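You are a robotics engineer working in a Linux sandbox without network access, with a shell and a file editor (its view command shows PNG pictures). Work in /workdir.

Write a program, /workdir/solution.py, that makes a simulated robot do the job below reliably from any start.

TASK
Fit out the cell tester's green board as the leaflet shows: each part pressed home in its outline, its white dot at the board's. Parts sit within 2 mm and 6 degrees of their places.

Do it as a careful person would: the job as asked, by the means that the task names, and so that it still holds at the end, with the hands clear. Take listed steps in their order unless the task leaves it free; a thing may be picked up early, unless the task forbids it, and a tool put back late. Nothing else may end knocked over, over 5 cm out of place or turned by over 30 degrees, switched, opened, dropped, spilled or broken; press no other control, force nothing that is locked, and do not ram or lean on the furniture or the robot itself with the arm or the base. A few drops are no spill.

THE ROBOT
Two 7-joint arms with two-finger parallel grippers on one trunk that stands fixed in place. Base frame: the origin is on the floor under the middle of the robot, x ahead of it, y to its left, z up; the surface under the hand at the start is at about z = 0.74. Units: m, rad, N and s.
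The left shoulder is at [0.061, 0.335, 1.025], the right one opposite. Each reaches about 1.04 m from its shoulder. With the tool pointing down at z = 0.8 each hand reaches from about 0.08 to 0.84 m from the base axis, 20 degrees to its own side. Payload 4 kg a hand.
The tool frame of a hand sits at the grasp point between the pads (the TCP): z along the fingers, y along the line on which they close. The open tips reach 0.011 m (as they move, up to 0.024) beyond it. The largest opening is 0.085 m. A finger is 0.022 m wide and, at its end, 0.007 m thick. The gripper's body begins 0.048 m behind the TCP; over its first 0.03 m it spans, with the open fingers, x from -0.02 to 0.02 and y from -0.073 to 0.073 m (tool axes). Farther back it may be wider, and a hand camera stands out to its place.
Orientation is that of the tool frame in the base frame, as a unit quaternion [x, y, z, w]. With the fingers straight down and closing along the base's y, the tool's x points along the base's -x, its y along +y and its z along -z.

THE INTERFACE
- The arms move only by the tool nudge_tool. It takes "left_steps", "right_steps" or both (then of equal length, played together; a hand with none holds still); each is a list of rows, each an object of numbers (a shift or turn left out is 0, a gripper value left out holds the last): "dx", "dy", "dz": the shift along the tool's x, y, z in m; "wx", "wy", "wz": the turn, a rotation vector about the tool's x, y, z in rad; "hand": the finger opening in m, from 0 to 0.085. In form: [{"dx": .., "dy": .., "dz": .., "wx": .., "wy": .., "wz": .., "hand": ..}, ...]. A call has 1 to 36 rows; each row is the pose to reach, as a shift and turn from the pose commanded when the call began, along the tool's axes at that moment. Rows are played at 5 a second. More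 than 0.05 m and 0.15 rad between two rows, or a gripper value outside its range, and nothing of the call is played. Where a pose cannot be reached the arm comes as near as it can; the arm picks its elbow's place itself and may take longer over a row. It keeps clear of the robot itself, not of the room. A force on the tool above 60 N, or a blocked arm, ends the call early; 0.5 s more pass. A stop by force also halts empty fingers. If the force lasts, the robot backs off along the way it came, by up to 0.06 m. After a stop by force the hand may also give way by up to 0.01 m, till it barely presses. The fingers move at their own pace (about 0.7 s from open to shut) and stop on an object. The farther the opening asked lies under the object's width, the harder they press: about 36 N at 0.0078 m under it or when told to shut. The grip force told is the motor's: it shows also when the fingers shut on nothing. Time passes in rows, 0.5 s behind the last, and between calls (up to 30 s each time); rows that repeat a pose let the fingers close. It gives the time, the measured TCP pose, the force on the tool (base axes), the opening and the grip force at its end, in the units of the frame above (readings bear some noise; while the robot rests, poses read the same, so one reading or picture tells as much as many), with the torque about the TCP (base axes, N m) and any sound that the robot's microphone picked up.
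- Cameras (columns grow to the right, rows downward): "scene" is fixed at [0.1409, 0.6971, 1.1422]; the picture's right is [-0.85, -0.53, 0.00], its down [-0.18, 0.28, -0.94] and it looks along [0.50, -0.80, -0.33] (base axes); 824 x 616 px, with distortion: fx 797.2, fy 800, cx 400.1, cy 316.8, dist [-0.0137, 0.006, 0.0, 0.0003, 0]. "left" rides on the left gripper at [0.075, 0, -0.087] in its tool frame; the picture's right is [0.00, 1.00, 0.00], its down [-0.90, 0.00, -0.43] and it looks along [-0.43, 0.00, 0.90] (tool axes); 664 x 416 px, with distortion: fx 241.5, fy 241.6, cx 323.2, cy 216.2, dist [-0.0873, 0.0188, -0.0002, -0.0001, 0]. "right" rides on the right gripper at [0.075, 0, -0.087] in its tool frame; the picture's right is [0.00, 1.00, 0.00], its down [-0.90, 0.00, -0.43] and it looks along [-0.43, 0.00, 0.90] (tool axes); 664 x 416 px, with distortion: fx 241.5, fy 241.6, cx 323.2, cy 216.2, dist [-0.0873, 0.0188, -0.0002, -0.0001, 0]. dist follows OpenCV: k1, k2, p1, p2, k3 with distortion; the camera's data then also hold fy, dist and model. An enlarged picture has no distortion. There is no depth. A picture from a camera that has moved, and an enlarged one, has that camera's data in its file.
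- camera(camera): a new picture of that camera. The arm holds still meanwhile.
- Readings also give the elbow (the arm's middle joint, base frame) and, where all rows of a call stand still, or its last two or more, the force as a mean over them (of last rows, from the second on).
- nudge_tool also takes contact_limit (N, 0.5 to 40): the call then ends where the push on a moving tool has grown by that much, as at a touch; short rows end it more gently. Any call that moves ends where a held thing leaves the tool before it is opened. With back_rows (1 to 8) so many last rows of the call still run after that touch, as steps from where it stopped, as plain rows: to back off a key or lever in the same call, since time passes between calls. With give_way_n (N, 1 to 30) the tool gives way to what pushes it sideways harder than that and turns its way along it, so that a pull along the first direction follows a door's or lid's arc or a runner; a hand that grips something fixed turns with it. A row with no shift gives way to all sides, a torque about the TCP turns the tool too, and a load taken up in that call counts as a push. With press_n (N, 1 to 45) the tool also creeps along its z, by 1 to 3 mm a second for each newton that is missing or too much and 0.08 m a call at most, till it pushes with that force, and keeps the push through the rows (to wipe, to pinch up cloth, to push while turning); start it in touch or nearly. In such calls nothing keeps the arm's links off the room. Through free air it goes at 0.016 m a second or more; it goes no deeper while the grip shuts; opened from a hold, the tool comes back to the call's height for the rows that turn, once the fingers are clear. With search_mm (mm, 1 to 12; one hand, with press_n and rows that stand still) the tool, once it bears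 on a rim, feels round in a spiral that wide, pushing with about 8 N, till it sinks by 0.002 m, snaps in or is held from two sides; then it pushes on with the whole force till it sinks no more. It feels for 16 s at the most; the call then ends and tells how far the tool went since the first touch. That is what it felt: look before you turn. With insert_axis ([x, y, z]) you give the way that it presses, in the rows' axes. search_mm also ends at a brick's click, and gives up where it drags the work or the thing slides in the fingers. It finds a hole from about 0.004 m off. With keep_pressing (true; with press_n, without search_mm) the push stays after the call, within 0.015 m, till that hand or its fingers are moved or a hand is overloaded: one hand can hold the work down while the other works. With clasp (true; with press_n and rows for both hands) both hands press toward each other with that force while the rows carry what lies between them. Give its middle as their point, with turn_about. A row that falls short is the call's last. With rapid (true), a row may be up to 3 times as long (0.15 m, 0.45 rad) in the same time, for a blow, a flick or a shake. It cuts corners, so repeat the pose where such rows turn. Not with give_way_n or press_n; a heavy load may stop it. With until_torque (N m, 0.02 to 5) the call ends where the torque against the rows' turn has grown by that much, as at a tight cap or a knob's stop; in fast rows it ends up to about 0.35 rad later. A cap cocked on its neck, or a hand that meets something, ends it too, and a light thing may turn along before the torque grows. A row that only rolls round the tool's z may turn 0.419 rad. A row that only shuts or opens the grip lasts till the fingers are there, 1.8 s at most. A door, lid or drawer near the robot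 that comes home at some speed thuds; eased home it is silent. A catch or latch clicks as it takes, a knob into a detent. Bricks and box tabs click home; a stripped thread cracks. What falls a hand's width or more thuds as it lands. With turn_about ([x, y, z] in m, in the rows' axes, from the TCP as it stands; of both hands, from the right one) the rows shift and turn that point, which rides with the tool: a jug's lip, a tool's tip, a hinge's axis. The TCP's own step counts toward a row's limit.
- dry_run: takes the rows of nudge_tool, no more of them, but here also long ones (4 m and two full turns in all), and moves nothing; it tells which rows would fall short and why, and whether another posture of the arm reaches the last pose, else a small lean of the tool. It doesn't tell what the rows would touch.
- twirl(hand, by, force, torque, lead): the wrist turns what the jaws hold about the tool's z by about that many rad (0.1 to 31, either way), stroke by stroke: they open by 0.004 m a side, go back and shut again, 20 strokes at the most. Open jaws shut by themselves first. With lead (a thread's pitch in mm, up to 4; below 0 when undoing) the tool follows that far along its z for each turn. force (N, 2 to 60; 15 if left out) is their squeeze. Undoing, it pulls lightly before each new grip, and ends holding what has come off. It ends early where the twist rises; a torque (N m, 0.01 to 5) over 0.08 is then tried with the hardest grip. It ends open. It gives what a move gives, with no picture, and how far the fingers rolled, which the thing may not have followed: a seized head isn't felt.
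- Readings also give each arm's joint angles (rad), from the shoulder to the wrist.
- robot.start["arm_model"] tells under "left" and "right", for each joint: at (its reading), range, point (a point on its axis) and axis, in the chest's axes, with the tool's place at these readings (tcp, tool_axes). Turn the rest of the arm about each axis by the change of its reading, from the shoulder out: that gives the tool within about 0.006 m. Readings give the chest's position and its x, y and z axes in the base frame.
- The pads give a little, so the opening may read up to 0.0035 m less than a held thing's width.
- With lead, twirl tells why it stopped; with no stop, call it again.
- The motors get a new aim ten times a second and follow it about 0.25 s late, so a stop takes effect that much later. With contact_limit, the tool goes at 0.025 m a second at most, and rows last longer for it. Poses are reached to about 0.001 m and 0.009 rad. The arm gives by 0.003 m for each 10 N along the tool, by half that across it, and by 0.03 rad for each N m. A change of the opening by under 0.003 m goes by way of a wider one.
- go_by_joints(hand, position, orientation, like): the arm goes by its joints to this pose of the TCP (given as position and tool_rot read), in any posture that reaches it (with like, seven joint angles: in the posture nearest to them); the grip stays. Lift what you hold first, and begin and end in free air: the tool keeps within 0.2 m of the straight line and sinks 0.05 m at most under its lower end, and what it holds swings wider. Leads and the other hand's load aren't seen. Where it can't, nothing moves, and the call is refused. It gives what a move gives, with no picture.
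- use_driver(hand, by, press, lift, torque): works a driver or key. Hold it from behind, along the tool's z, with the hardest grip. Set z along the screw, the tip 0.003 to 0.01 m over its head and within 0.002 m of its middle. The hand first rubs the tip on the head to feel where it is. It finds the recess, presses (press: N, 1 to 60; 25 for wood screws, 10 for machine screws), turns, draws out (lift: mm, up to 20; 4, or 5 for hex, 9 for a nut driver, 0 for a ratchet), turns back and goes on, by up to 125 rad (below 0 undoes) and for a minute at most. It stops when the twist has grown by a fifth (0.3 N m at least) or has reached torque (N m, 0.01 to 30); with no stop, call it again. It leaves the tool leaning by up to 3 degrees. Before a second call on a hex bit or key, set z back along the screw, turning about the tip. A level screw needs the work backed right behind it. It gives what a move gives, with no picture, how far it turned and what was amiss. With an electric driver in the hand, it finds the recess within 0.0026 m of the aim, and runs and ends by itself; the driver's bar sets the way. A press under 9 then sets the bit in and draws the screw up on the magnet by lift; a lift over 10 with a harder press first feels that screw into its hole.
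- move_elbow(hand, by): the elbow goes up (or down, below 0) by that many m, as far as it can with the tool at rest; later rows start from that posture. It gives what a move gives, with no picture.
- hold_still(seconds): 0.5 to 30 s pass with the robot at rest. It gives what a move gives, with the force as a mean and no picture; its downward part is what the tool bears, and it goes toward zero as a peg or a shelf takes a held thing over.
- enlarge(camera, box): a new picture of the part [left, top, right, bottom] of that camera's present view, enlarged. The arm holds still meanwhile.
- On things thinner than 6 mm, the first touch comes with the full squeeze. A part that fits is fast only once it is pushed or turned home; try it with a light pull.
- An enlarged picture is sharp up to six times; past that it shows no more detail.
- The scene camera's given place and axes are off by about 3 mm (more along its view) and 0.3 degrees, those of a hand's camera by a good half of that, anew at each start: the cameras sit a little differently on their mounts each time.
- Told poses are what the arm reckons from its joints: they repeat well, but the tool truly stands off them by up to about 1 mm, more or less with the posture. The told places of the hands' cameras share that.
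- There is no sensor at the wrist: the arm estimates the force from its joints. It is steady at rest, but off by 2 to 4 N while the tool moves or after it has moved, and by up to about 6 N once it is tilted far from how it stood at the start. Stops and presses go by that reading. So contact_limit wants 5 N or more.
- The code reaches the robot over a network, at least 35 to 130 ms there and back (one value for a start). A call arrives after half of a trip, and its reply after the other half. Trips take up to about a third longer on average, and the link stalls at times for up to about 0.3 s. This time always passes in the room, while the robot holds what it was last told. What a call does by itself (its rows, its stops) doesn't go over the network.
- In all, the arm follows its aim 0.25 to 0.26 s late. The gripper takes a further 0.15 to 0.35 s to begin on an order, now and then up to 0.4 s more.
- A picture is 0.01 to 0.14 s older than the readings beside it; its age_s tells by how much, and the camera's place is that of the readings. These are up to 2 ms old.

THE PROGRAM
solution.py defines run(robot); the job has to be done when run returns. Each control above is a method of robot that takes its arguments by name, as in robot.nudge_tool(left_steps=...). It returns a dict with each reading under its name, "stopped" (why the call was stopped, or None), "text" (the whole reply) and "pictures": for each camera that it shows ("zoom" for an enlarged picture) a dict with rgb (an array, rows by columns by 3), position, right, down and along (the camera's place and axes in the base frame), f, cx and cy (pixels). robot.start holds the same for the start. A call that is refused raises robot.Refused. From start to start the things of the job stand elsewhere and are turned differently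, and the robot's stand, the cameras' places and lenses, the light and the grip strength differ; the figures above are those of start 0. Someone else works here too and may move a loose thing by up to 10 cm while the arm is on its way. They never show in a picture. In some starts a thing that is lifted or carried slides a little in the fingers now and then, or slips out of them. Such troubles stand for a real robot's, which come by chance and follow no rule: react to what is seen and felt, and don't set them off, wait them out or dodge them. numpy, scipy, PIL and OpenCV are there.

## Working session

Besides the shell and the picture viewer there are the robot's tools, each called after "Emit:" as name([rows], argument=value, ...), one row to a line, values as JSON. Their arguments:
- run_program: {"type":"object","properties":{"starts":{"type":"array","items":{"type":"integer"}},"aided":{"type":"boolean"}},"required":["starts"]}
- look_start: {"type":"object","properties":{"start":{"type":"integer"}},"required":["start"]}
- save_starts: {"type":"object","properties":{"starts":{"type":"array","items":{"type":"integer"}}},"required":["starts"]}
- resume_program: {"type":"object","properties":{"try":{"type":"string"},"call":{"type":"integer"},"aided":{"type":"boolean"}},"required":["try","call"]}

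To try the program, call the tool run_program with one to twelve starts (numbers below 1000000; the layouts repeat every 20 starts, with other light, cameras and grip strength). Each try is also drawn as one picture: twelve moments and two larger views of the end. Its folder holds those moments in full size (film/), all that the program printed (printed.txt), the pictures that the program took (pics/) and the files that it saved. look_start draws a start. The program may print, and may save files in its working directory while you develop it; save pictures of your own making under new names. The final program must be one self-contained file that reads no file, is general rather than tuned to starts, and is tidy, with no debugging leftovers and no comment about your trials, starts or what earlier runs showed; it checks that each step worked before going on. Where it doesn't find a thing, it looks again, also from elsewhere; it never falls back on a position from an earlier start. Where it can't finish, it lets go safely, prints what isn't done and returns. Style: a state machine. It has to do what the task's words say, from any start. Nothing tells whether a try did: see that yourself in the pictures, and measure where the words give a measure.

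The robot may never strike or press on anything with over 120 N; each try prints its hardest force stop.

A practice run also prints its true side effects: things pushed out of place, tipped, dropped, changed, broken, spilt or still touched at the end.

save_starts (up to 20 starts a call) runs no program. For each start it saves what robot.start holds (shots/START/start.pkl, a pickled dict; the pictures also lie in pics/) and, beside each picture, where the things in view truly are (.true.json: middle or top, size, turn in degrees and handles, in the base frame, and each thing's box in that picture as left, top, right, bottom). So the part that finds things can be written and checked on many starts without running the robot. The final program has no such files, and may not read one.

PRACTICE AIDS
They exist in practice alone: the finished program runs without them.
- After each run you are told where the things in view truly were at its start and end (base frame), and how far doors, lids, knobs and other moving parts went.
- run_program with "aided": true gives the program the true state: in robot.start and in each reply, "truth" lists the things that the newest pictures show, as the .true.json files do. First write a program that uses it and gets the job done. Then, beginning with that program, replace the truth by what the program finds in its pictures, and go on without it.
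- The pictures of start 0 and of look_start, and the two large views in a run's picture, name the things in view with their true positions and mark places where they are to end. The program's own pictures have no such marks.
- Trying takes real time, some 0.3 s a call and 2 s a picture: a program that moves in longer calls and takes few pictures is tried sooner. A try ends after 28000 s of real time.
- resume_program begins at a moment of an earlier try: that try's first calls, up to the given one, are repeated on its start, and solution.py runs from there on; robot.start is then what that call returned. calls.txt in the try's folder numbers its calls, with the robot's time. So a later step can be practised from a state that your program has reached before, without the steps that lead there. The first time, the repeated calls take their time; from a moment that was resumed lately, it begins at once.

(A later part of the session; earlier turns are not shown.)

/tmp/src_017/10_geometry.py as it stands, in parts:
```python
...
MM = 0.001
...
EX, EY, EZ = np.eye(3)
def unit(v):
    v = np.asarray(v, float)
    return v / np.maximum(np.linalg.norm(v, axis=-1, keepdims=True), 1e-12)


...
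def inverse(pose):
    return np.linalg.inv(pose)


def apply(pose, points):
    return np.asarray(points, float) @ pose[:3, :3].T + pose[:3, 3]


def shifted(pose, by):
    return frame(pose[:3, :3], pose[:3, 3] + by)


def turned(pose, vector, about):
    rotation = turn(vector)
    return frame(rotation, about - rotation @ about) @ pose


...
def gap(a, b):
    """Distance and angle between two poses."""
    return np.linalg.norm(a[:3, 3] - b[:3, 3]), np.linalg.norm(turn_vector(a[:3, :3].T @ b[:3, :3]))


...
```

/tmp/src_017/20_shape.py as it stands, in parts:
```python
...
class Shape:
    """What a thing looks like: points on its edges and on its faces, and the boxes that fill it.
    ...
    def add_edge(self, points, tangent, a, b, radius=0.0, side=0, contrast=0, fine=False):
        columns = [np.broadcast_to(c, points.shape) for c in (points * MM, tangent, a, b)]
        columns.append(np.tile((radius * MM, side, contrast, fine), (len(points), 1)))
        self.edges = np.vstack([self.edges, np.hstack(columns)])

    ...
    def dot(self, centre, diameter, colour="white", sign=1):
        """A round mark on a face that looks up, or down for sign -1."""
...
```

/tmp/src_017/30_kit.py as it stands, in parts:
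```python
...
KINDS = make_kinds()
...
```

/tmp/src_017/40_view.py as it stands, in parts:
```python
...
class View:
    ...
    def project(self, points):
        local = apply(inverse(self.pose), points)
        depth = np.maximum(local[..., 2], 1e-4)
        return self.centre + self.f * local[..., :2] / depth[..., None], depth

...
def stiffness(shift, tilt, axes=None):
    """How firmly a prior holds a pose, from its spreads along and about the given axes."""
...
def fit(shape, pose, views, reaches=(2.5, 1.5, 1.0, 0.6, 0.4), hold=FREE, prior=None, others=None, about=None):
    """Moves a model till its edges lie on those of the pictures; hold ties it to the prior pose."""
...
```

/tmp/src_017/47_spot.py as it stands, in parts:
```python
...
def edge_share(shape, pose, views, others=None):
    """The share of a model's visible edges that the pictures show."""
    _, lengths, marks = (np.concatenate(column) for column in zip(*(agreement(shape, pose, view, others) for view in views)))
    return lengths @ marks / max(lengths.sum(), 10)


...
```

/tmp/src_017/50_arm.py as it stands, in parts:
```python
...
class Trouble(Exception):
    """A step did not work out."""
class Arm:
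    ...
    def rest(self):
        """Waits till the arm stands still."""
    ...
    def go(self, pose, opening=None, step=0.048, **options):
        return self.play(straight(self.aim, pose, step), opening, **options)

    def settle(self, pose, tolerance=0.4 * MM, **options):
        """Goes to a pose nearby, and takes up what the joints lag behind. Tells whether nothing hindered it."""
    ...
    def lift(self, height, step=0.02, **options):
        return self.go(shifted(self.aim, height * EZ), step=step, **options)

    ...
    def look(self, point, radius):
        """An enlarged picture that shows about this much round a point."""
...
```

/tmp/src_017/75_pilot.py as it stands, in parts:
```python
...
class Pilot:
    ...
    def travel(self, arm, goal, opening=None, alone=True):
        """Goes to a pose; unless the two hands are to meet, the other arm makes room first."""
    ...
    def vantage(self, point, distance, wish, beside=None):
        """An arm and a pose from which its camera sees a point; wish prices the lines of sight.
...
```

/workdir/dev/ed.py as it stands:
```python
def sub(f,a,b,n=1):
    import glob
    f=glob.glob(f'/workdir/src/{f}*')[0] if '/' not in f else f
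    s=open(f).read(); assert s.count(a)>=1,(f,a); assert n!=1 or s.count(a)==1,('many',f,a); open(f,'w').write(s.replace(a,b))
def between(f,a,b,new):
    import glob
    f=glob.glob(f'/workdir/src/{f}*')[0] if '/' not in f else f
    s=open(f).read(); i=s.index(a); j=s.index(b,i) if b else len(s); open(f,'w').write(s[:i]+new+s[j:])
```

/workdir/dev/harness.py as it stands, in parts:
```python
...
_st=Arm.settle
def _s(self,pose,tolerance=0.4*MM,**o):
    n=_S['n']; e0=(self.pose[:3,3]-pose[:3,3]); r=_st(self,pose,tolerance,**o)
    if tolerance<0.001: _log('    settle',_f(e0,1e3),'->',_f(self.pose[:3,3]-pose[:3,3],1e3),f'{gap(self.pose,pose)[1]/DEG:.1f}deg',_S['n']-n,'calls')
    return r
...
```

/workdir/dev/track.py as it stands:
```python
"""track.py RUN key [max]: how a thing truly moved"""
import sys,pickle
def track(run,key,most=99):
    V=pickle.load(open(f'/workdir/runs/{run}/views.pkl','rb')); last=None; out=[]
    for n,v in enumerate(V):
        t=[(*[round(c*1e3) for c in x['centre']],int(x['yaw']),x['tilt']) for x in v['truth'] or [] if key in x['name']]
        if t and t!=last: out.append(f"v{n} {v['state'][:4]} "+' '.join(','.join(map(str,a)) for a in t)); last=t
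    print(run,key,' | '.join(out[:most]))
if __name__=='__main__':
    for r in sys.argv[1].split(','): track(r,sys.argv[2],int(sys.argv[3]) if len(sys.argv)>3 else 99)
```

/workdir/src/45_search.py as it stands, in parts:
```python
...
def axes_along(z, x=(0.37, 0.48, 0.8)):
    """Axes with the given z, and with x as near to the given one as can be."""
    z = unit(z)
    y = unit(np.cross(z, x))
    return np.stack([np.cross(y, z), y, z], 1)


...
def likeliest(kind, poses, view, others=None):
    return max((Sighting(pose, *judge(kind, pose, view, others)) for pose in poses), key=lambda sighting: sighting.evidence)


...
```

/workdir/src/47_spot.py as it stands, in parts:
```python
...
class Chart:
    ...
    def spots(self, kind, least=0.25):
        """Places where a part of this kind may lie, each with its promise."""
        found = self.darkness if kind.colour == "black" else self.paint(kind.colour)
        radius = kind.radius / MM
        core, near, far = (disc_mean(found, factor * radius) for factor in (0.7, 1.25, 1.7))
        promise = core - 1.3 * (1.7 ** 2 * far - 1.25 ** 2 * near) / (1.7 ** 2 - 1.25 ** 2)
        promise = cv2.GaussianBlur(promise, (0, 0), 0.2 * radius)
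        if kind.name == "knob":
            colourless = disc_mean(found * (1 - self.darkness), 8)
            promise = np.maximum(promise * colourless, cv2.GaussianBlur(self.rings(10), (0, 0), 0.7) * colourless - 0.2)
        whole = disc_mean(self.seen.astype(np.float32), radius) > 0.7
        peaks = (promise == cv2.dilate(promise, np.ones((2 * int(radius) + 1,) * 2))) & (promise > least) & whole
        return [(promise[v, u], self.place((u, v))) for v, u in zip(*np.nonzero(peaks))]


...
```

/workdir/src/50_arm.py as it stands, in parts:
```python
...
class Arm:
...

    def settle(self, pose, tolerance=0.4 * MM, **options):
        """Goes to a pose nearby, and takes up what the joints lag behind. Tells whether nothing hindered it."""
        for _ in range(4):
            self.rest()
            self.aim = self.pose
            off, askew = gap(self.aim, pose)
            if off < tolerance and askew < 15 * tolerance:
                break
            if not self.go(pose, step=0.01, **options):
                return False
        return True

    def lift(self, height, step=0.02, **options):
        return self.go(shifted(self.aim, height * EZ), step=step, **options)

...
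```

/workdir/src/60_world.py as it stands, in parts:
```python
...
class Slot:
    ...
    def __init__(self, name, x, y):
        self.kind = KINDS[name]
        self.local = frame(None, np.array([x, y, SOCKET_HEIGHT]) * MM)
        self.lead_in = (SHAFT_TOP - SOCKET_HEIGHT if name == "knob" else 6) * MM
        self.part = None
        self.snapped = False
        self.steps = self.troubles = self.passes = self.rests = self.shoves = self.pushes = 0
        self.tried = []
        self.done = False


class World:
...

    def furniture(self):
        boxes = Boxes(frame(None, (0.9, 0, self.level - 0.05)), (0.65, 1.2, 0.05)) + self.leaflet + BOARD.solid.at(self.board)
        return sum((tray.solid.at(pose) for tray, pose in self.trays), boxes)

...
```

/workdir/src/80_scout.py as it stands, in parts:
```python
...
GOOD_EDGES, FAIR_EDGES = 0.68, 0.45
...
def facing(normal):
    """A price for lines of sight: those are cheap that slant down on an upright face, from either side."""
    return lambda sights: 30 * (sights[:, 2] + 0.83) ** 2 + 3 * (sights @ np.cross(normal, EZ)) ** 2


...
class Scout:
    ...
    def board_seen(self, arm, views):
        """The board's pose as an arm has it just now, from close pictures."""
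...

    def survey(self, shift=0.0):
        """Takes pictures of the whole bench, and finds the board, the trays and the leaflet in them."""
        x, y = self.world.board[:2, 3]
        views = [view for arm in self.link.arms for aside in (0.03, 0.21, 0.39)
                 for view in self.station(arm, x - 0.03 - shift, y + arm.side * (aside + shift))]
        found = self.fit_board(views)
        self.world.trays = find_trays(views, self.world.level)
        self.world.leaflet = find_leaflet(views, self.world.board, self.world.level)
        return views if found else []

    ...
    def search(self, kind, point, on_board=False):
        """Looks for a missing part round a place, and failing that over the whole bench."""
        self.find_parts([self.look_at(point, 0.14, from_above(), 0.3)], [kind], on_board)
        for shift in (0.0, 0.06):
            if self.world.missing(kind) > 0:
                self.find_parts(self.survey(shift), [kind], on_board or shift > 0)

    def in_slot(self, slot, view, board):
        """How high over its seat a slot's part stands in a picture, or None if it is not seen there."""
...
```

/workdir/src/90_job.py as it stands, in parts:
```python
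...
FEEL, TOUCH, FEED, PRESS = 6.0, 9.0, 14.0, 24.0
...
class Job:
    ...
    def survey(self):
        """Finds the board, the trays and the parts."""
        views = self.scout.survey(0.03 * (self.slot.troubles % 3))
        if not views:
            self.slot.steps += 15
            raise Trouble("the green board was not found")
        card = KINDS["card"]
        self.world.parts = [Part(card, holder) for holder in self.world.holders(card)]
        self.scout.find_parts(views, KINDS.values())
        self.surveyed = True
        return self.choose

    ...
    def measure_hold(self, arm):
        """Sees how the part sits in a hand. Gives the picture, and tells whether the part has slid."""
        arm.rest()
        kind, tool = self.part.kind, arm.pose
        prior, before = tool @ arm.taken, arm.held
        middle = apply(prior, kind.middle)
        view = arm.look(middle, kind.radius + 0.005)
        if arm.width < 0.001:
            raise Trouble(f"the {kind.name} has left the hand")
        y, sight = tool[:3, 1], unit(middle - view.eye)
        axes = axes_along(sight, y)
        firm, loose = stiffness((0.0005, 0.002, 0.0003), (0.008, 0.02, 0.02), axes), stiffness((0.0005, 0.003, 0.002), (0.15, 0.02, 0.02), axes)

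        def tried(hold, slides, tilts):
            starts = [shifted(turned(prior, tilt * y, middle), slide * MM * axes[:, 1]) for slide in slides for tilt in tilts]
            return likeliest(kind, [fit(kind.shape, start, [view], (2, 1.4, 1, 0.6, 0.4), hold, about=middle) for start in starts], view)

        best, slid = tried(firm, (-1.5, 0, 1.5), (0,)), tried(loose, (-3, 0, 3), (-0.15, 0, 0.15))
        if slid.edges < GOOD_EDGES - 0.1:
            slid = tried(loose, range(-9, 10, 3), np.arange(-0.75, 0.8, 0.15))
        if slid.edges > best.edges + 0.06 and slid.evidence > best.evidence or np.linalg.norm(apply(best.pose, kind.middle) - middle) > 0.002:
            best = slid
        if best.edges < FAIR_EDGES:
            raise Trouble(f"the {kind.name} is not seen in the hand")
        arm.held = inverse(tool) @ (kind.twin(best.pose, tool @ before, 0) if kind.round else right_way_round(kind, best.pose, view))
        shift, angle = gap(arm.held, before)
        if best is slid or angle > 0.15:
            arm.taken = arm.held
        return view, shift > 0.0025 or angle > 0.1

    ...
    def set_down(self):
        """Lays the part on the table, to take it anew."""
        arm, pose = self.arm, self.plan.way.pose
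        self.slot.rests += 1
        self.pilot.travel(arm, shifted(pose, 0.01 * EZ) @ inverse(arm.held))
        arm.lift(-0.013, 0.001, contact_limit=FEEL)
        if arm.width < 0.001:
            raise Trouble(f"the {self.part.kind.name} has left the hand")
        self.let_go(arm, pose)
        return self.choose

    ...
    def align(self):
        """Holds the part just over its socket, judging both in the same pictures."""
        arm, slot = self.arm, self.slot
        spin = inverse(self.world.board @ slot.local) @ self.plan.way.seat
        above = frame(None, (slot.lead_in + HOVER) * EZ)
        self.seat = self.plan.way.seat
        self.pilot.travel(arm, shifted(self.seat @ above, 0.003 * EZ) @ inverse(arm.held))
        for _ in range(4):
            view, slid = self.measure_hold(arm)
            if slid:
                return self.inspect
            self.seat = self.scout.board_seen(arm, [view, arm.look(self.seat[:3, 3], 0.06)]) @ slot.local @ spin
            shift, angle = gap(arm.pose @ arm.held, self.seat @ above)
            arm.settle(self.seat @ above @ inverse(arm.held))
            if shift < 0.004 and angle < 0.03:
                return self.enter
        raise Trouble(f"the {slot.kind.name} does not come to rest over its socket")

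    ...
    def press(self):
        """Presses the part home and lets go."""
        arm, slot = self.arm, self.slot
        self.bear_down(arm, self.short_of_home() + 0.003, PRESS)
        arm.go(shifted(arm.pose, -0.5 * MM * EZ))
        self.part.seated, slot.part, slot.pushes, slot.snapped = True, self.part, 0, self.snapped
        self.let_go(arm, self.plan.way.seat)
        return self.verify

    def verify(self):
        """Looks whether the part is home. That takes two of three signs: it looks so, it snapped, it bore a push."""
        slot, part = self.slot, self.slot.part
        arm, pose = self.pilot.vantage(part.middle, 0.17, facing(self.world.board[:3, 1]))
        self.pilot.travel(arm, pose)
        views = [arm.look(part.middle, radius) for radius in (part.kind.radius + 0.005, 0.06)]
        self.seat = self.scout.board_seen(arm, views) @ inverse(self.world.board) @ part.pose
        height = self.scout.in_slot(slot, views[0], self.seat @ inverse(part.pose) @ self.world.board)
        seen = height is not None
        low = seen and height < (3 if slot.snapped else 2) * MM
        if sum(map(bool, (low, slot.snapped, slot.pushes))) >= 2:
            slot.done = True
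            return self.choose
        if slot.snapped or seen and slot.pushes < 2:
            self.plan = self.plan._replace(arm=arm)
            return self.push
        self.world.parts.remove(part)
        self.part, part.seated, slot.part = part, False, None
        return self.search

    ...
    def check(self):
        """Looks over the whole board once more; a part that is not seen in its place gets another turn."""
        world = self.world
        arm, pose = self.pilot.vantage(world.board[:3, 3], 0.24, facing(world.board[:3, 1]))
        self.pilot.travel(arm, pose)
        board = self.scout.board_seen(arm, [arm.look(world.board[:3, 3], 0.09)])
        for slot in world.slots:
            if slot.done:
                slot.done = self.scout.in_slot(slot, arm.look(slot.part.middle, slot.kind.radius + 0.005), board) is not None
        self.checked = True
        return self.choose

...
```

```bash
cd /workdir && cat > /tmp/t3.py <<'EOF'
import re,glob,numpy as np,collections
allr=[]
for d in sorted(glob.glob('runs/01[79]_*')):
    arm='l'; st=''; Z=collections.defaultdict(list); last=None; cur=None
    L=open(d+'/log.txt').read().split('\n')
    for i,l in enumerate(L):
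        m=re.search(r'#\d+ ([A-Z_]{4,}) ?(\w*)',l)
        if m: st,cur=m[1],m[2]
        m=re.search(r'plan ([lr]) ',l)
        if m: arm=m[1]
        m=re.search(r'v\d+ board \[(.*?)\]',l)
        if m and st=='ALIGN': last=[float(x) for x in m[1].split()]; Z[arm].append(last)
        m=re.search(r'settle \[.*?\] -> \[(.*?)\] (\S+)deg (\d+)',l)
        if m and st=='ALIGN': res=[float(x) for x in m[1].split()]; calls=int(m[3])
        m=re.search(r'profile (.*) xy \[(.*?)\]',l)
        if m and st=='ENTER':
            p=[tuple(map(float,x.strip('*').split('/'))) for x in m[1].split()]
            rim=[q for q in p if q[0]>3.5 and q[1]>=5]
            allr.append((d[-7:],cur,arm,last[2],res,calls,max([q[1] for q in rim],default=0),rim[0][0] if rim else 0,[float(x) for x in m[2].split()]))
    print(d[5:],' '.join(f'{a}: z {np.mean(z,0)[2]:.1f}±{np.std(z,0)[2]:.1f} xy {np.mean(z,0)[0]:.1f},{np.mean(z,0)[1]:.1f}' for a,z in sorted(Z.items())))
R=[r for r in allr if not r[1].startswith('knob')]
print(len(R),'rim',sum(r[6]>0 for r in R),'res>0.6',sum(np.hypot(*r[4][:2])>0.6 for r in R),'res>0.9',sum(np.hypot(*r[4][:2])>0.9 for r in R),'calls',np.mean([r[5] for r in R]))
for r in R:
    if r[6]>=7: print(r[0][-2:],r[1],r[2],'dz',r[3],'res',r[4][:2],'F',r[6],'at',r[7],'xy',r[8],end=' | ')
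EOF
python3 /tmp/t3.py
```

```text
017_start11 l: z 0.4±0.1 xy -0.1,0.0 r: z 0.2±0.1 xy 0.3,-0.1
017_start14 l: z 1.3±0.1 xy -0.2,0.6 r: z 0.7±0.1 xy -0.9,-0.3
017_start2 l: z 0.2±0.1 xy -0.1,-0.2 r: z 0.7±0.1 xy -0.2,-0.1
017_start3 l: z 0.5±0.2 xy -0.1,0.0 r: z 0.3±0.2 xy -1.3,-0.3
017_start4 l: z 0.2±0.1 xy -0.2,-0.4 r: z 0.3±0.2 xy -0.2,-0.4
017_start6 l: z -0.2±0.1 xy 0.3,0.3 r: z 0.7±0.2 xy 0.5,0.1
019_start10 l: z 0.6±0.2 xy -0.2,-0.4 r: z 0.5±0.3 xy -0.2,0.4
019_start12 l: z 0.8±0.1 xy 0.2,0.2 r: z 0.7±0.1 xy 0.1,0.1
019_start13 l: z 1.3±0.1 xy -0.1,-0.4 r: z 1.3±0.2 xy -0.3,0.3
019_start15 l: z 1.4±0.0 xy -0.4,0.0 r: z 1.7±0.1 xy -0.8,-0.3
019_start16 l: z 0.5±0.2 xy -0.1,0.4 r: z 0.7±0.3 xy -0.2,0.1
019_start18 l: z 0.3±0.1 xy -0.1,-0.1 r: z 0.7±0.2 xy 0.1,-0.0
019_start19 l: z 1.5±0.1 xy -0.0,-0.1 r: z 0.3±0.2 xy -0.3,0.2
019_start7 l: z -0.4±0.2 xy -0.7,0.2 r: z 0.8±0.2 xy 0.4,0.2
019_start8 l: z 1.6±0.2 xy 0.4,0.2 r: z 1.1±0.2 xy 0.3,-0.4
019_start9 l: z 1.2±0.2 xy 0.0,0.3 r: z 0.9±0.2 xy 0.3,0.1
194 rim 170 res>0.6 51 res>0.9 20 calls 7.185567010309279
11 processor0 r dz 0.2 res [-0.8, 0.4] F 12.0 at 5.4 xy [0.1, -0.6] | 11 radio1 l dz 0.1 res [0.0, 0.2] F 7.0 at 4.8 xy [0.4, 0.1] | 11 display2 r dz 0.1 res [-0.1, 0.3] F 9.0 at 5.0 xy [0.0, -0.3] | 11 relay7 l dz 0.4 res [-0.3, -0.4] F 9.0 at 5.5 xy [-0.4, 0.7] | 11 relay8 r dz 0.1 res [0.0, -0.2] F 11.0 at 6.7 xy [-0.1, 0.3] | 11 plug9 r dz 0.3 res [0.5, 0.0] F 9.0 at 4.3 xy [-0.1, -0.3] | 11 plug10 r dz 0.1 res [-0.3, -0.3] F 8.0 at 4.9 xy [-0.1, -0.3] | 14 processor0 l dz 1.4 res [0.1, 0.2] F 11.0 at 5.3 xy [-0.4, 0.0] | 14 radio1 l dz 1.2 res [0.0, -0.1] F 8.0 at 4.7 xy [-0.2, -0.4] | 14 display2 r dz 0.9 res [0.2, -0.1] F 8.0 at 4.2 xy [0.0, -0.1] | 14 card4 l dz 1.5 res [0.0, -0.0] F 7.0 at 3.9 xy [-0.2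, 0.3] | 14 relay7 r dz 0.6 res [-0.0, -1.0] F 8.0 at 5.2 xy [0.0, 0.3] | 14 relay8 r dz 0.6 res [-0.2, -0.0] F 9.0 at 5.4 xy [0.1, -0.1] | 14 plug9 l dz 1.3 res [-1.1, -0.1] F 10.0 at 5.5 xy [0.0, 0.0] | 14 plug10 l dz 1.2 res [0.0, -0.4] F 12.0 at 5.3 xy [0.8, 0.4] | t2 processor0 l dz 0.2 res [-0.2, -0.3] F 10.0 at 4.9 xy [-0.1, 0.3] | t2 radio1 r dz 0.8 res [0.0, -0.2] F 8.0 at 5.1 xy [0.0, 0.2] | t2 card6 r dz 0.7 res [0.4, 0.2] F 8.0 at 4.7 xy [0.2, -0.3] | t2 relay7 r dz 0.5 res [0.2, -0.3] F 7.0 at 5.2 xy [0.0, 0.5] | t2 relay8 r dz 0.6 res [0.2, -0.2] F 9.0 at 5.5 xy [-0.1, -0.2] | t2 plug9 r dz 0.8 res [0.2, -0.2] F 9.0 at 4.9 xy [-0.3, 0.5] | t2 plug10 l dz 0.3 res [0.1, -0.1] F 7.0 at 4.5 xy [0.1, -0.2] | t3 processor0 l dz 0.5 res [0.0, 0.1] F 11.0 at 5.5 xy [-0.1, 0.0] | t3 card3 l dz 0.6 res [-0.4, -0.3] F 9.0 at 5.5 xy [0.2, 0.4] | t3 card4 l dz 0.7 res [0.1, -0.1] F 8.0 at 4.3 xy [0.1, 0.4] | t3 plug9 l dz 0.9 res [0.5, 0.8] F 9.0 at 5.0 xy [0.0, -0.7] | t3 plug10 r dz 0.3 res [-0.8, -0.8] F 7.0 at 5.1 xy [0.1, 0.7] | t3 fuse13 l dz 0.3 res [0.2, 0.1] F 12.0 at 5.4 xy [-0.1, -0.1] | t4 processor0 l dz 0.1 res [-0.1, 0.0] F 10.0 at 5.2 xy [0.0, 0.1] | t4 radio1 r dz 0.1 res [-0.3, 0.3] F 10.0 at 5.3 xy [0.1, 0.1] | t4 display2 r dz 0.2 res [0.4, -0.6] F 12.0 at 5.9 xy [0.2, -0.1] | t4 card5 r dz 0.4 res [-0.3, 0.9] F 8.0 at 4.5 xy [-0.1, -0.4] | t4 card6 r dz 0.3 res [-0.2, -0.2] F 7.0 at 4.3 xy [0.0, 0.2] | t4 relay7 r dz 0.2 res [-0.5, -0.5] F 11.0 at 5.5 xy [0.1, 0.0] | t4 relay8 r dz 0.4 res [-0.2, 0.1] F 8.0 at 5.1 xy [0.1, 0.1] | t4 plug9 r dz 0.1 res [-0.1, 0.4] F 9.0 at 5.0 xy [0.0, 0.1] | t4 plug10 r dz 0.4 res [0.0, 0.1] F 10.0 at 5.3 xy [0.4, 0.5] | t4 fuse13 r dz 0.6 res [0.5, 0.0] F 8.0 at 5.1 xy [-0.1, 0.0] | t6 processor0 r dz 0.8 res [-0.1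, 0.2] F 9.0 at 5.1 xy [0.1, 0.2] | t6 radio1 r dz 0.7 res [0.0, 0.2] F 8.0 at 5.1 xy [-0.2, 0.0] | t6 display2 r dz 0.8 res [0.2, 0.2] F 8.0 at 4.4 xy [0.4, -0.2] | t6 card4 r dz 0.8 res [0.3, 0.4] F 8.0 at 4.8 xy [0.0, -0.6] | t6 relay7 r dz 0.4 res [0.0, 0.1] F 8.0 at 4.9 xy [-0.1, -0.1] | t6 plug9 r dz 0.8 res [-0.2, -0.3] F 9.0 at 4.7 xy [0.0, 0.2] | t6 plug10 r dz 0.9 res [0.0, -0.2] F 9.0 at 5.2 xy [-0.3, 0.6] | t6 fuse13 r dz 0.3 res [0.2, -0.3] F 7.0 at 4.7 xy [-0.2, 0.1] | 10 processor0 l dz 0.7 res [-0.1, 0.3] F 8.0 at 4.5 xy [0.2, 0.5] | 10 radio1 r dz 0.3 res [-0.5, 0.3] F 10.0 at 5.2 xy [-0.2, 0.5] | 10 display2 l dz 0.3 res [0.3, -0.6] F 8.0 at 5.0 xy [-0.2, 0.1] | 10 relay7 l dz 0.5 res [-0.1, -0.2] F 8.0 at 5.1 xy [0.1, 0.3] | 10 relay8 r dz 0.0 res [-0.5, -0.6] F 8.0 at 5.4 xy [-0.1, 0.3] | 10 plug10 l dz 0.2 res [0.2, 0.1] F 11.0 at 5.5 xy [0.0, 0.1] | 10 fuse13 r dz 0.7 res [-0.6, 0.8] F 8.0 at 5.0 xy [-0.1, -0.7] | 12 processor0 l dz 0.8 res [0.2, -0.4] F 9.0 at 5.2 xy [-0.1, 0.3] | 12 radio1 r dz 0.6 res [0.1, 0.5] F 8.0 at 4.8 xy [-0.1, 0.4] | 12 display2 r dz 0.6 res [0.2, 0.2] F 8.0 at 5.1 xy [-0.1, 0.2] | 12 card3 l dz 0.8 res [0.6, 0.1] F 8.0 at 4.6 xy [-0.2, -0.3] | 12 card6 r dz 0.8 res [-0.2, -0.1] F 7.0 at 3.7 xy [0.1, -0.1] | 12 relay7 r dz 0.8 res [0.3, 0.2] F 10.0 at 5.2 xy [0.2, -0.7] | 12 relay8 r dz 0.7 res [-0.5, 0.3] F 7.0 at 4.6 xy [0.1, 0.0] | 12 plug9 l dz 0.7 res [-0.1, 0.1] F 8.0 at 5.3 xy [-0.1, -0.1] | 12 plug10 l dz 0.9 res [0.9, 0.1] F 8.0 at 4.9 xy [-0.1, 0.4] | 12 fuse13 r dz 0.5 res [0.3, 0.1] F 8.0 at 4.8 xy [0.2, 0.1] | 13 processor0 l dz 1.2 res [-0.1, 0.8] F 10.0 at 4.9 xy [-0.1, -0.6] | 13 display2 r dz 1.1 res [0.1, 0.1] F 9.0 at 4.3 xy [0.2, -0.4] | 13 card3 l dz 1.4 res [-0.2, -0.2] F 7.0 at 4.2 xy [-0.2, 0.1] |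 13 relay7 r dz 1.4 res [-0.1, 0.0] F 7.0 at 5.1 xy [0.0, 0.4] | 13 relay8 r dz 1.8 res [-0.1, 0.0] F 9.0 at 5.0 xy [-0.1, -0.2] | 13 plug9 r dz 1.1 res [0.1, -0.1] F 10.0 at 5.2 xy [0.2, -0.1] | 13 plug10 l dz 1.4 res [0.7, -0.2] F 8.0 at 5.0 xy [0.1, 0.4] | 15 processor0 l dz 1.4 res [0.1, 0.1] F 10.0 at 4.7 xy [-0.3, 0.0] | 15 radio1 r dz 1.8 res [1.0, -0.4] F 8.0 at 4.9 xy [1.2, -0.6] | 15 radio1 r dz 1.6 res [1.0, -0.7] F 8.0 at 4.6 xy [1.1, -0.4] | 16 processor0 r dz 0.6 res [-0.7, 0.5] F 9.0 at 4.9 xy [0.0, -0.2] | 16 radio1 r dz 0.5 res [-0.1, 0.1] F 7.0 at 5.0 xy [0.3, -0.2] | 16 display2 r dz 0.6 res [0.2, -0.0] F 7.0 at 5.0 xy [0.0, 0.1] | 16 relay7 r dz 0.4 res [-0.2, -0.5] F 8.0 at 5.0 xy [-0.3, -0.3] | 16 plug9 r dz 0.6 res [0.6, -0.0] F 9.0 at 5.1 xy [-0.1, 0.1] | 16 plug10 l dz 0.8 res [-0.1, 0.1] F 8.0 at 4.9 xy [-0.3, -0.1] | 16 fuse13 l dz 0.3 res [0.1, 0.2] F 8.0 at 5.2 xy [0.0, -0.7] | 18 processor0 l dz 0.2 res [-0.0, 0.7] F 8.0 at 5.2 xy [0.0, 0.1] | 18 radio1 r dz 0.4 res [-0.2, 1.1] F 8.0 at 4.7 xy [-0.2, -0.8] | 18 card3 l dz 0.1 res [0.4, 0.0] F 7.0 at 4.7 xy [0.0, -0.1] | 18 relay7 l dz 0.4 res [0.1, 0.1] F 9.0 at 5.1 xy [0.1, 0.7] | 18 relay8 l dz 0.3 res [0.2, -0.3] F 10.0 at 5.0 xy [0.3, 0.4] | 18 plug10 r dz 0.8 res [-0.0, -0.6] F 7.0 at 4.6 xy [0.0, 0.4] | 19 processor0 l dz 1.4 res [0.6, 0.5] F 9.0 at 4.5 xy [0.1, -0.1] | 19 radio1 r dz 0.3 res [0.0, -0.3] F 9.0 at 5.3 xy [0.0, -0.2] | 19 card3 l dz 1.4 res [-0.0, -0.8] F 7.0 at 3.9 xy [-0.3, 0.7] | 19 card5 r dz 0.6 res [-0.5, 0.6] F 8.0 at 4.7 xy [0.0, -0.3] | 19 relay8 r dz 0.1 res [0.1, -0.1] F 9.0 at 4.8 xy [0.0, -0.2] | 19 plug9 r dz -0.0 res [0.7, -0.7] F 11.0 at 5.5 xy [0.0, -0.2] | 19 plug10 l dz 1.6 res [1.2, 0.1] F 8.0 at 4.9 xy [-0.2, 0.0] | 19 fuse13 r dz 0.2 res [-0.1, 0.1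] F 8.0 at 5.4 xy [-0.1, -0.1] | t7 processor0 l dz -0.3 res [0.4, 0.3] F 11.0 at 5.5 xy [0.1, 0.2] | t7 radio1 r dz 1.0 res [0.8, 0.4] F 7.0 at 4.6 xy [-0.3, 0.1] | t7 card5 l dz -0.3 res [-0.0, -0.1] F 7.0 at 4.6 xy [0.0, 0.2] | t7 relay7 r dz 1.0 res [0.3, 0.1] F 8.0 at 4.1 xy [-0.2, -0.1] | t7 plug9 r dz 0.8 res [0.0, -0.7] F 7.0 at 4.6 xy [-0.2, 0.7] | t7 plug10 l dz -0.5 res [0.1, -0.3] F 8.0 at 4.7 xy [-0.2, 0.1] | t8 processor0 l dz 1.7 res [0.5, -0.2] F 9.0 at 4.5 xy [-0.3, -0.2] | t8 radio1 r dz 1.1 res [0.1, -0.1] F 7.0 at 4.1 xy [0.0, 0.4] | t8 display2 r dz 0.8 res [0.1, 0.1] F 8.0 at 4.4 xy [0.0, 0.0] | t8 card6 r dz 1.0 res [0.3, 0.1] F 7.0 at 4.4 xy [0.1, -0.5] | t8 relay7 r dz 1.2 res [0.4, -0.0] F 7.0 at 4.3 xy [0.3, 0.0] | t8 relay8 r dz 1.3 res [0.1, -0.3] F 9.0 at 5.3 xy [-0.1, 0.1] | t8 plug9 r dz 1.3 res [1.0, 0.0] F 12.0 at 6.1 xy [-0.1, -0.1] | t8 plug10 l dz 1.5 res [-0.3, -0.5] F 8.0 at 5.1 xy [0.1, 0.2] | t8 fuse13 r dz 1.0 res [-0.7, -0.3] F 9.0 at 5.6 xy [0.0, 0.2] | t9 processor0 l dz 1.3 res [0.4, -1.3] F 13.0 at 5.0 xy [0.3, 1.1] | t9 radio1 r dz 0.7 res [0.4, 0.1] F 9.0 at 5.1 xy [-0.1, -0.1] | t9 display2 r dz 0.8 res [-0.3, -0.2] F 8.0 at 5.0 xy [0.0, 0.0] | t9 relay7 l dz 1.1 res [-0.5, 0.0] F 8.0 at 4.2 xy [-0.1, -0.5] | t9 relay8 r dz 1.4 res [-0.1, 0.3] F 9.0 at 4.7 xy [0.2, 0.0] | t9 plug9 l dz 1.1 res [-0.0, 0.2] F 10.0 at 5.1 xy [0.1, -0.4] | t9 plug10 l dz 1.1 res [0.4, -0.1] F 11.0 at 5.9 xy [-0.1, 0.0] | t9 fuse13 l dz 1.0 res [-0.4, -0.4] F 7.0 at 4.4 xy [0.1, 0.0] | 
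```

```bash
cd /workdir && grep -h "hold failed" runs/019_start8/log.txt runs/019_start9/log.txt runs/019_start19/log.txt | awk '{print $3}' | tr '\n' ' '; grep -B6 -m1 "hold failed" runs/019_start9/log.txt | cut -c1-150;  grep -B12 -m1 "hold failed" runs/019_start8/log.txt | cut -c1-150
```

```text
v112 v114 v115 v117 v118 v119 v42 v43 v44 1249.2 #896 PICK fuse13
1253.7 #899     settle [-0.5 0.3 0.0] -> [-0.0 -0.2 -0.6] 0.3deg 2 calls
1255.7 #900     nudge r {'contact_limit': 9.0} pos [446.8 209.1 770.0] F [2.8 -1.6 3.3] w 32.8  
1258.2 #902     settle [0.9 -0.1 0.9] -> [-0.0 0.1 0.6] 0.3deg 2 calls
1260.1 #903     nudge r {'contact_limit': 6.0} pos [446.1 209.5 767.3] F [2.4 -3.4 6.2] w 32.8  
1264.7 #906 INSPECT fuse13
1267.2 #909     v117 hold failed
1143.0 #818     settle [-0.2 0.3 0.1] -> [0.3 0.5 0.3] 0.2deg 4 calls
1145.1 #819     nudge r {'contact_limit': 9.0} pos [511.8 -124.5 768.8] F [0.4 0.0 3.0] w 34.0  
1146.4 #820     settle [-0.2 0.1 0.0] -> [-0.2 0.0 0.0] 0.1deg 1 calls
1150.8 #823 INSPECT knob11
1153.4 #826     v109 hold d [-0.1 -0.2 -0.1] [0.1 0.0 -0.2] e 0.61 c 0.98  
1153.4 #826     plan r Handover 5.0 y105@[-6 -0 -4] > x0@[0 0 6] 1.0s
1153.4 #826 HAND_OVER knob11
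1167.2 #831     v110 hold d [0.3 0.4 0.2] [-0.1 0.1 0.2] e 0.60 c 1.00  
1181.8 #841     settle [-0.5 -0.1 -0.2] -> [-0.5 -0.1 -0.2] 0.4deg 1 calls
1183.8 #842     nudge l {'contact_limit': 9.0} pos [500.0 98.3 823.3] F [1.5 0.9 -1.0] w 31.3  
1186.3 #844     settle [0.4 -0.3 0.2] -> [0.4 0.0 0.2] 0.3deg 2 calls
1191.1 #847 INSPECT knob11
1192.3 #849     v112 hold failed
```

```bash
cd /workdir/dev && python3 show.py 019_start8 112,114 019_start9 117 019_start19 42 -c 4 -s 0.56 && cp ../v/s.png ../v/s1.png && python3 show.py 019_start8 112,114 019_start9 117 019_start19 42 -n -c 4 -s 0.56 && python3 -c "
import cv2,numpy as np
cv2.imwrite('../v/s.png',np.vstack([cv2.imread('../v/s1.png'),cv2.imread('../v/s.png')]))"; python3 track.py 019_start9 fuse 5
```

```text
019_start9 fuse v0 surv 465,198,748,-123,86 | v117 insp 466,196,800,-130,87 | v118 insp 466,196,824,-130,87 | v120 sear 483,83,743,93,86 | v123 insp 482,83,792,92,86
```

View /workdir/v/s.png

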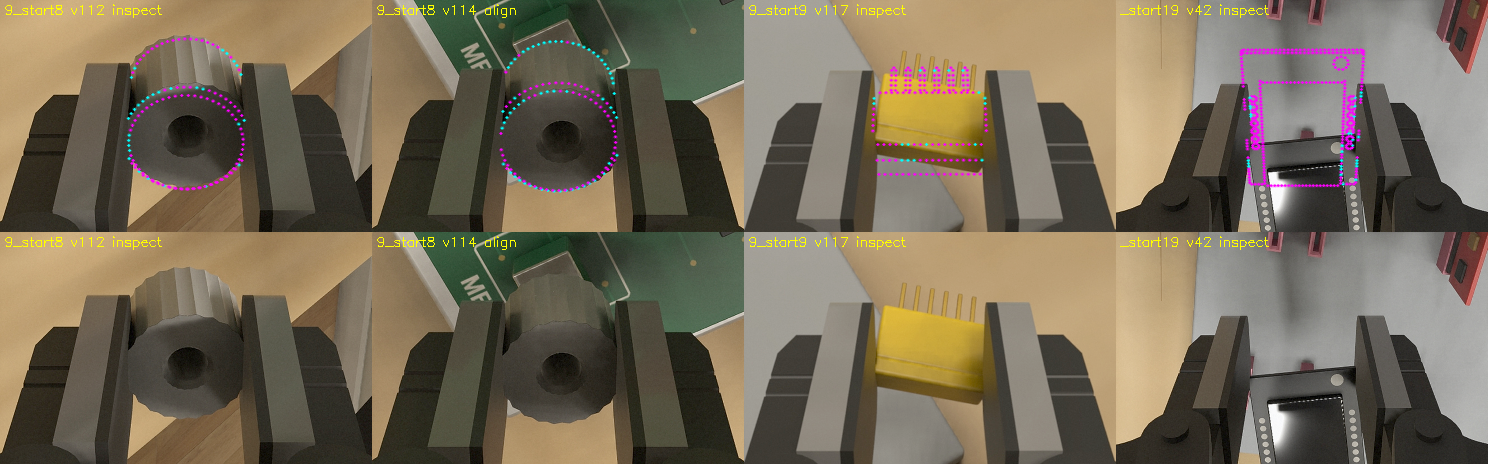

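```bash
cd /workdir && cat > /tmp/e3.py <<'EOF'
import sys; sys.path.insert(0,'/workdir/dev')
from ed import *
# level
sub('60','''    def furniture(self):''','''    def raise_level(self, height):
        """Takes everything on the bench to stand so much higher than was thought."""
        self.board = shifted(self.board, height * EZ)
        self.trays = [(tray, shifted(pose, height * EZ)) for tray, pose in self.trays]
        for part in self.parts:
            part.pose = shifted(part.pose, height * EZ)

    def furniture(self):''')
sub('80','''    def survey(self, shift=0.0):''','''    def visit_board(self, point, distance, *radii):
        """Takes close pictures of a place on the board. Gives the arm, the pictures and the board's pose in them."""
        arm, pose = self.pilot.vantage(point, distance, facing(self.world.board[:3, 1]))
        self.pilot.travel(arm, pose)
        views = [arm.look(point, radius) for radius in radii]
        return arm, views, self.board_seen(arm, views)

    def survey(self, shift=0.0):''')
sub('90','''        card = KINDS["card"]
''','''        board = self.scout.visit_board(self.world.board[:3, 3], 0.17, 0.06)[2]
        self.world.raise_level(board[2, 3] - self.world.board[2, 3])
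        card = KINDS["card"]
''')
between('90','''        arm, pose = self.pilot.vantage(part.middle, 0.17''','''        seen = height is not None''',
'''        arm, views, board = self.scout.visit_board(part.middle, 0.17, part.kind.radius + 0.005, 0.06)
        self.seat = board @ inverse(self.world.board) @ part.pose
        height = self.scout.in_slot(slot, views[0], board)
        self.world.raise_level(0.4 * (self.seat - part.pose)[2, 3])
''')
between('90','''        arm, pose = self.pilot.vantage(world.board[:3, 3], 0.24''','''        for slot in world.slots:
            if slot.done:''','''        arm, _, board = self.scout.visit_board(world.board[:3, 3], 0.24, 0.09)
''')
# settle
between('50','    def settle(self','    def lift(','''    def settle(self, pose, tolerance, **options):
        """Goes to a pose nearby, and takes up what the joints lag behind, to a tolerance that may differ along
        x, y and z. Tells whether nothing hindered it."""
        for slack in (1, 1, 1, 1.2, 1.4, 1.7, 2):
            self.rest()
            self.aim = self.pose
            off = np.linalg.norm((self.aim - pose)[:3, 3] / tolerance)
            if max(off, gap(self.aim, pose)[1] / (20 * np.min(tolerance))) < slack:
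                break
            if not self.go(pose, step=0.01, **options):
                return False
        return True

''')
sub('90','arm.settle(self.seat @ above @ inverse(arm.held))','arm.settle(shifted(self.seat @ above, slot.bias) @ inverse(arm.held), np.array([0.4, 0.4, 1.5]) * MM)')
sub('60','''        self.tried = []
''','''        self.tried = []
        self.bias = np.zeros(3)
''')
sub('90','''        arm.go(shifted(arm.pose, -0.5 * MM * EZ))
''','''        aside = (arm.pose @ arm.held - self.seat)[:3, 3] * (1, 1, 0) - slot.bias
        if not self.snapped and np.linalg.norm(aside) > 1.6 * MM:
            slot.bias = 0.5 * slot.bias - 0.9 * MM * unit(aside)
            raise Trouble(f"the {slot.kind.name} has slid off its socket")
        arm.go(shifted(arm.pose, -0.5 * MM * EZ))
''')
# knob's ends
sub('90','''        if best.edges < FAIR_EDGES:
            raise Trouble(f"the {kind.name} is not seen''','''        if kind.name == "knob":
            upturned = tried(firm, (-3, -1.5, 0, 1.5, 3), (math.pi,))
            if upturned.evidence > best.evidence + 15:
                best = upturned
        if best.edges < FAIR_EDGES:
            raise Trouble(f"the {kind.name} is not seen''')
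sub('90','''        self.pilot.travel(arm, shifted(pose, 0.01 * EZ) @ inverse(arm.held))
        arm.lift(-0.013, 0.001, contact_limit=FEEL)
''','''        self.pilot.travel(arm, shifted(pose, 0.02 * EZ) @ inverse(arm.held))
        if arm.lift(-0.014, 0.004, contact_limit=FEEL):
            arm.lift(-0.011, 0.001, contact_limit=FEEL)
''')
sub('/workdir/dev/harness.py','def _s(self,pose,tolerance=0.4*MM,**o):','def _s(self,pose,tolerance,**o):')
sub('/workdir/dev/harness.py','if tolerance<0.001:','if np.min(tolerance)<0.001:')
EOF
python3 /tmp/e3.py; grep -n "settle(" src/*.py | cut -c1-150
cat > /tmp/t4.py <<'EOF'
import sys; sys.path.insert(0,'/workdir/dev')
from show import *
kind=KINDS['knob']; out=[]
for d in sorted(glob.glob('/workdir/runs/01[479]_*')):
    run=d.split('/')[-1]
    try: V=views(run)
    except Exception: continue
    o=[]
    for n,v in enumerate(V):
        e=v.e
        if e['state'] not in('inspect','align','hand_over'): continue
        for k,P in e['items']:
            if k!='knob': continue
            m=apply(P,kind.middle); y=e['tool'][:3,1]; axes=axes_along(unit(m-v.eye),y)
            firm=stiffness((0.0005, 0.002, 0.0003), (0.008, 0.02, 0.02), axes)
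            r=[likeliest(kind,[fit(kind.shape,shifted(turned(P,t*y,m),s*MM*axes[:,1]),[v],(2,1.4,1,.6,.4),firm,about=m) for s in(-3,-1.5,0,1.5,3)],v) for t in(0,math.pi)]
            o.append(f'{n}:{np.degrees(np.arccos(-axes[:,2]@P[:3,2])):.0f}° {r[0].edges*100:.0f}/{r[1].edges*100:.0f} {r[1].evidence-r[0].evidence:+.0f}')
    print(run[1:3],run[9:],' | '.join(o))
EOF
python3 /tmp/t4.py
```

```text
src/50_arm.py:210:    def settle(self, pose, tolerance, **options):
src/75_pilot.py:93:        arm.settle(goal, 0.002)
src/90_job.py:139:            arm.settle(shifted(start, 0.02 * EZ), 0.7 * MM)
src/90_job.py:140:            free = arm.go(start, step=0.002, contact_limit=FEEL) and arm.settle(start, 0.7 * MM, contact_limit=FEEL)
src/90_job.py:152:        arm.settle(back(tool, 0.03), 0.7 * MM)
src/90_job.py:153:        free = arm.go(tool, step=0.005, contact_limit=TOUCH) and arm.settle(tool, 0.7 * MM, contact_limit=TOUCH)
src/90_job.py:294:            arm.settle(shifted(self.seat @ above, slot.bias) @ inverse(arm.held), np.array([0.4, 0.4, 1.5]) * MM)
src/90_job.py:369:        arm.settle(tool, 0.7 * MM)
14 0 109:35° 70/62 -58 | 110:35° 61/56 -43
14 11 124:34° 66/64 -18 | 125:35° 65/60 -47
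14 14 108:35° 57/55 -20 | 109:35° 56/57 -24
14 17 139:22° 68/54 -84 | 140:22° 57/54 -60 | 142:22° 55/56 -56
17 11 107:35° 58/53 -28 | 108:35° 72/64 -59
17 14 126:34° 61/57 -28 | 127:35° 51/53 -16
17 2 111:47° 65/57 -47 | 112:48° 64/55 -48
17 3 172:34° 61/60 -6 | 173:34° 61/58 -53
17 4 115:35° 65/61 -34 | 116:35° 62/60 -8
17 6 112:36° 63/59 -2 | 113:36° 64/55 -60
19 10 96:35° 61/58 -32 | 97:35° 60/60 -32
19 12 118:35° 60/58 -21 | 119:35° 52/50 -35
19 13 100:35° 68/62 -41 | 101:35° 56/55 +45
19 16 112:35° 66/64 -29 | 113:34° 60/56 -36
19 18 104:36° 68/60 -52 | 105:36° 64/57 -59
19 19 111:36° 54/53 -8 | 112:36° 54/52 -21
19 7 106:35° 70/61 -41 | 107:35° 64/53 -62
19 8 109:76° 60/58 +5 | 110:76° 60/54 -13 | 112:35° 41/62 +79 | 113:30° 49/50 +16 | 114:30° 39/52 +58 | 115:30° 38/53 +84 | 121:118° 73/56 -18 | 122:118° 73/52 -82 | 124:33° 63/63 -19 | 125:33° 57/58 -23
19 9 102:35° 64/59 -43 | 103:35° 67/58 -60
```

```bash
cd /workdir && cat > /tmp/t5.py <<'EOF'
import sys; sys.path.insert(0,'/workdir/dev')
from show import *
kind=KINDS['knob']; ims=[]
HOLE=Shape().dot((0,0,0),6.6,'black',-1)
for d in sorted(glob.glob('/workdir/runs/01[479]_*')):
    run=d.split('/')[-1]
    try: V=views(run)
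    except Exception: continue
    o=[]
    for n,v in enumerate(V):
        e=v.e
        if e['state'] not in('inspect','align','hand_over'): continue
        for k,P in e['items']:
            if k!='knob': continue
            m=apply(P,kind.middle); y=e['tool'][:3,1]; s=unit(m-v.eye)
            F=turned(P,math.pi*y,m) if s@P[:3,2]<0 else P
            hold=stiffness(0.002,0.001)
            fs=[fit(HOLE,shifted(F,np.cross(s,y)*k*MM),[v],(1.4,1,.6),hold) for k in(-1.5,0,1.5)]
            sh=max(edge_share(HOLE,f,[v]) for f in fs)
            o.append(f'{n}:{abs(s@P[:3,2]):.1f} {sh:.2f}')
            if (run,n) in[('019_start13',101),('019_start8',113),('019_start8',109),('019_start8',121),('017_start3',172),('019_start8',124)]:
                c=v.project(m)[0].astype(int); ims.append(v.rgb[max(c[1]-130,0):,max(c[0]-110,0):][:260,:220])
    print(run[1:3],run[9:],' | '.join(o),end=' ## ')
cv2.imwrite('/workdir/v/s.png',np.hstack([cv2.resize(i,(220,260)) for i in ims])[...,::-1])
EOF
python3 /tmp/t5.py; grep -n "def edge_share" -A6 src/*.py; grep -n "def dot" -A16 src/20_shape.py
```

```text
14 0 109:0.8 0.04 | 110:0.8 0.11 ## 14 11 124:0.8 0.14 | 125:0.8 0.17 ## 14 14 108:0.8 0.05 | 109:0.8 0.08 ## 14 17 139:0.9 0.04 | 140:0.9 0.12 | 142:0.9 0.10 ## 17 11 107:0.8 0.04 | 108:0.8 0.08 ## 17 14 126:0.8 0.04 | 127:0.8 0.13 ## 17 2 111:0.7 0.04 | 112:0.7 0.07 ## 17 3 172:0.8 0.25 | 173:0.8 0.17 ## 17 4 115:0.8 0.10 | 116:0.8 0.18 ## 17 6 112:0.8 0.08 | 113:0.8 0.07 ## 19 10 96:0.8 0.04 | 97:0.8 0.17 ## 19 12 118:0.8 0.06 | 119:0.8 0.16 ## 19 13 100:0.8 0.06 | 101:0.8 0.21 ## 19 16 112:0.8 0.06 | 113:0.8 0.07 ## 19 18 104:0.8 0.05 | 105:0.8 0.14 ## 19 19 111:0.8 0.14 | 112:0.8 0.09 ## 19 7 106:0.8 0.03 | 107:0.8 0.09 ## 19 8 109:0.2 0.00 | 110:0.2 0.00 | 112:0.8 0.64 | 113:0.9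 0.48 | 114:0.9 0.47 | 115:0.9 0.45 | 121:0.5 0.52 | 122:0.5 0.72 | 124:0.8 0.11 | 125:0.8 0.20 ## 19 9 102:0.8 0.08 | 103:0.8 0.09 ## src/47_spot.py:109:def edge_share(shape, pose, views, others=None):
src/47_spot.py-110-    """The share of a model's visible edges that the pictures show."""
src/47_spot.py-111-    _, lengths, marks = (np.concatenate(column) for column in zip(*(agreement(shape, pose, view, others) for view in views)))
src/47_spot.py-112-    return lengths @ marks / max(lengths.sum(), 10)
src/47_spot.py-113-
src/47_spot.py-114-
src/47_spot.py-115-def rough_board(views, z):
99:    def dot(self, centre, diameter, colour="white", sign=1):
100-        """A round mark on a face that looks up, or down for sign -1."""
101-        centre, out = np.array(centre, float), self.ring(diameter / 2)
102-        self.add_edge(centre + diameter / 2 * out, np.cross(sign * EZ, out), sign * EZ, sign * EZ,
103-                      contrast=-1 if colour == "black" else 1, fine=diameter < 2)
104-        self.unpaint(centre, (diameter / 2 + 0.2, diameter / 2 + 0.2, 0.1))
105-        self.add_skin(centre + diameter / 5 * out, sign * EZ, colour, diameter ** 2)
106-        return self
107-
108-    def panel(self, centre, u, v, contrast, colour=None, corner=0.0):
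109-        """A rectangular mark with the half sides u and v; it looks along u x v."""
110-        centre, u, v = (np.array(w, float) for w in (centre, u, v))
111-        normal = unit(np.cross(u, v))
112-        for a, b in ((u, v), (v, -u), (-u, -v), (-v, u)):
113-            reach = b - corner * unit(b)
114-            self.add_edge(self.along(centre + a - reach, centre + a + reach), unit(b), normal, normal, contrast=contrast)
115-        if colour:
```

View /workdir/v/s.png

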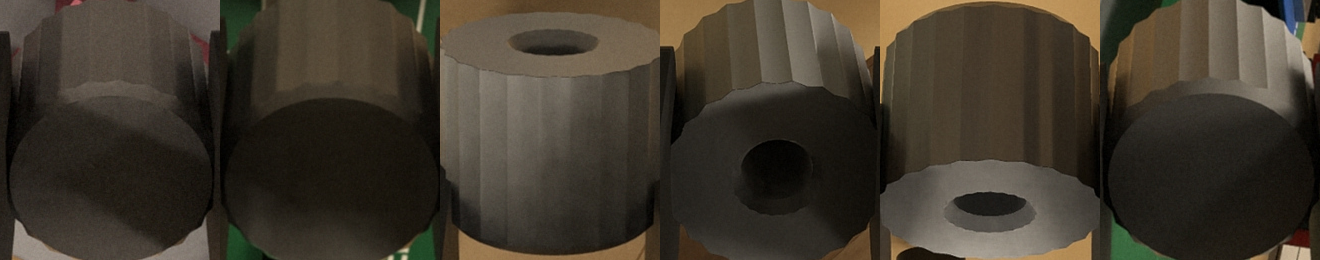

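```bash
cd /workdir && cat > /tmp/t5.py <<'EOF'
import sys; sys.path.insert(0,'/workdir/dev')
from show import *
kind=KINDS['knob']; ims=[]
def ring(d,c):
    s=Shape(); out=s.ring(d/2); s.add_edge(d/2*out,np.cross(-EZ,out),-EZ,-EZ,contrast=c); return s
def two(a,b,z):
    s=Shape()
    for d,zz in((a,z),(b,0)):
        out=s.ring(d/2); s.add_edge(d/2*out+zz*EZ,np.cross(-EZ,out),-EZ,-EZ)
    return s
H={'6.6-':ring(6.6,-1),'8.2':ring(8.2,0),'7.8':ring(7.8,0),'two':two(6.2,8.1,0.9)}
res={k:[[],[]] for k in H}
for d in sorted(glob.glob('/workdir/runs/01[479]_*')):
    run=d.split('/')[-1]
    try: V=views(run)
    except Exception: continue
    for n,v in enumerate(V):
        e=v.e
        if e['state'] not in('inspect','align','hand_over'): continue
        for k,P in e['items']:
            if k!='knob': continue
            m=apply(P,kind.middle); y=e['tool'][:3,1]; s=unit(m-v.eye)
            F=turned(P,math.pi*y,m) if s@P[:3,2]<0 else P
            hole=run=='019_start8' and n<123
            for name,S in H.items():
                fs=[fit(S,shifted(F,np.cross(s,y)*k*MM),[v],(1.4,1,.6),stiffness(0.002,0.001)) for k in(-1.5,0,1.5)]
                res[name][hole].append(round(max(edge_share(S,f,[v]) for f in fs),2))
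for k,(a,b) in res.items(): print(k,sorted(a)[-5:],b)
EOF
python3 /tmp/t5.py | sed 's/np.float64//g'
```

```text
6.6- [(0.17), (0.18), (0.2), (0.21), (0.25)] [(0.0), (0.0), (0.64), (0.48), (0.47), (0.45), (0.52), (0.72)]
8.2 [(0.24), (0.25), (0.25), (0.26), (0.28)] [(0.7), (0.49), (0.69), (0.45), (0.49), (0.47), (0.93), (0.84)]
7.8 [(0.25), (0.26), (0.26), (0.29), (0.3)] [(0.63), (0.48), (0.7), (0.63), (0.66), (0.67), (0.91), (0.88)]
two [(0.21), (0.23), (0.23), (0.24), (0.31)] [(0.73), (0.57), (0.69), (0.63), (0.6), (0.6), (0.79), (0.72)]
```

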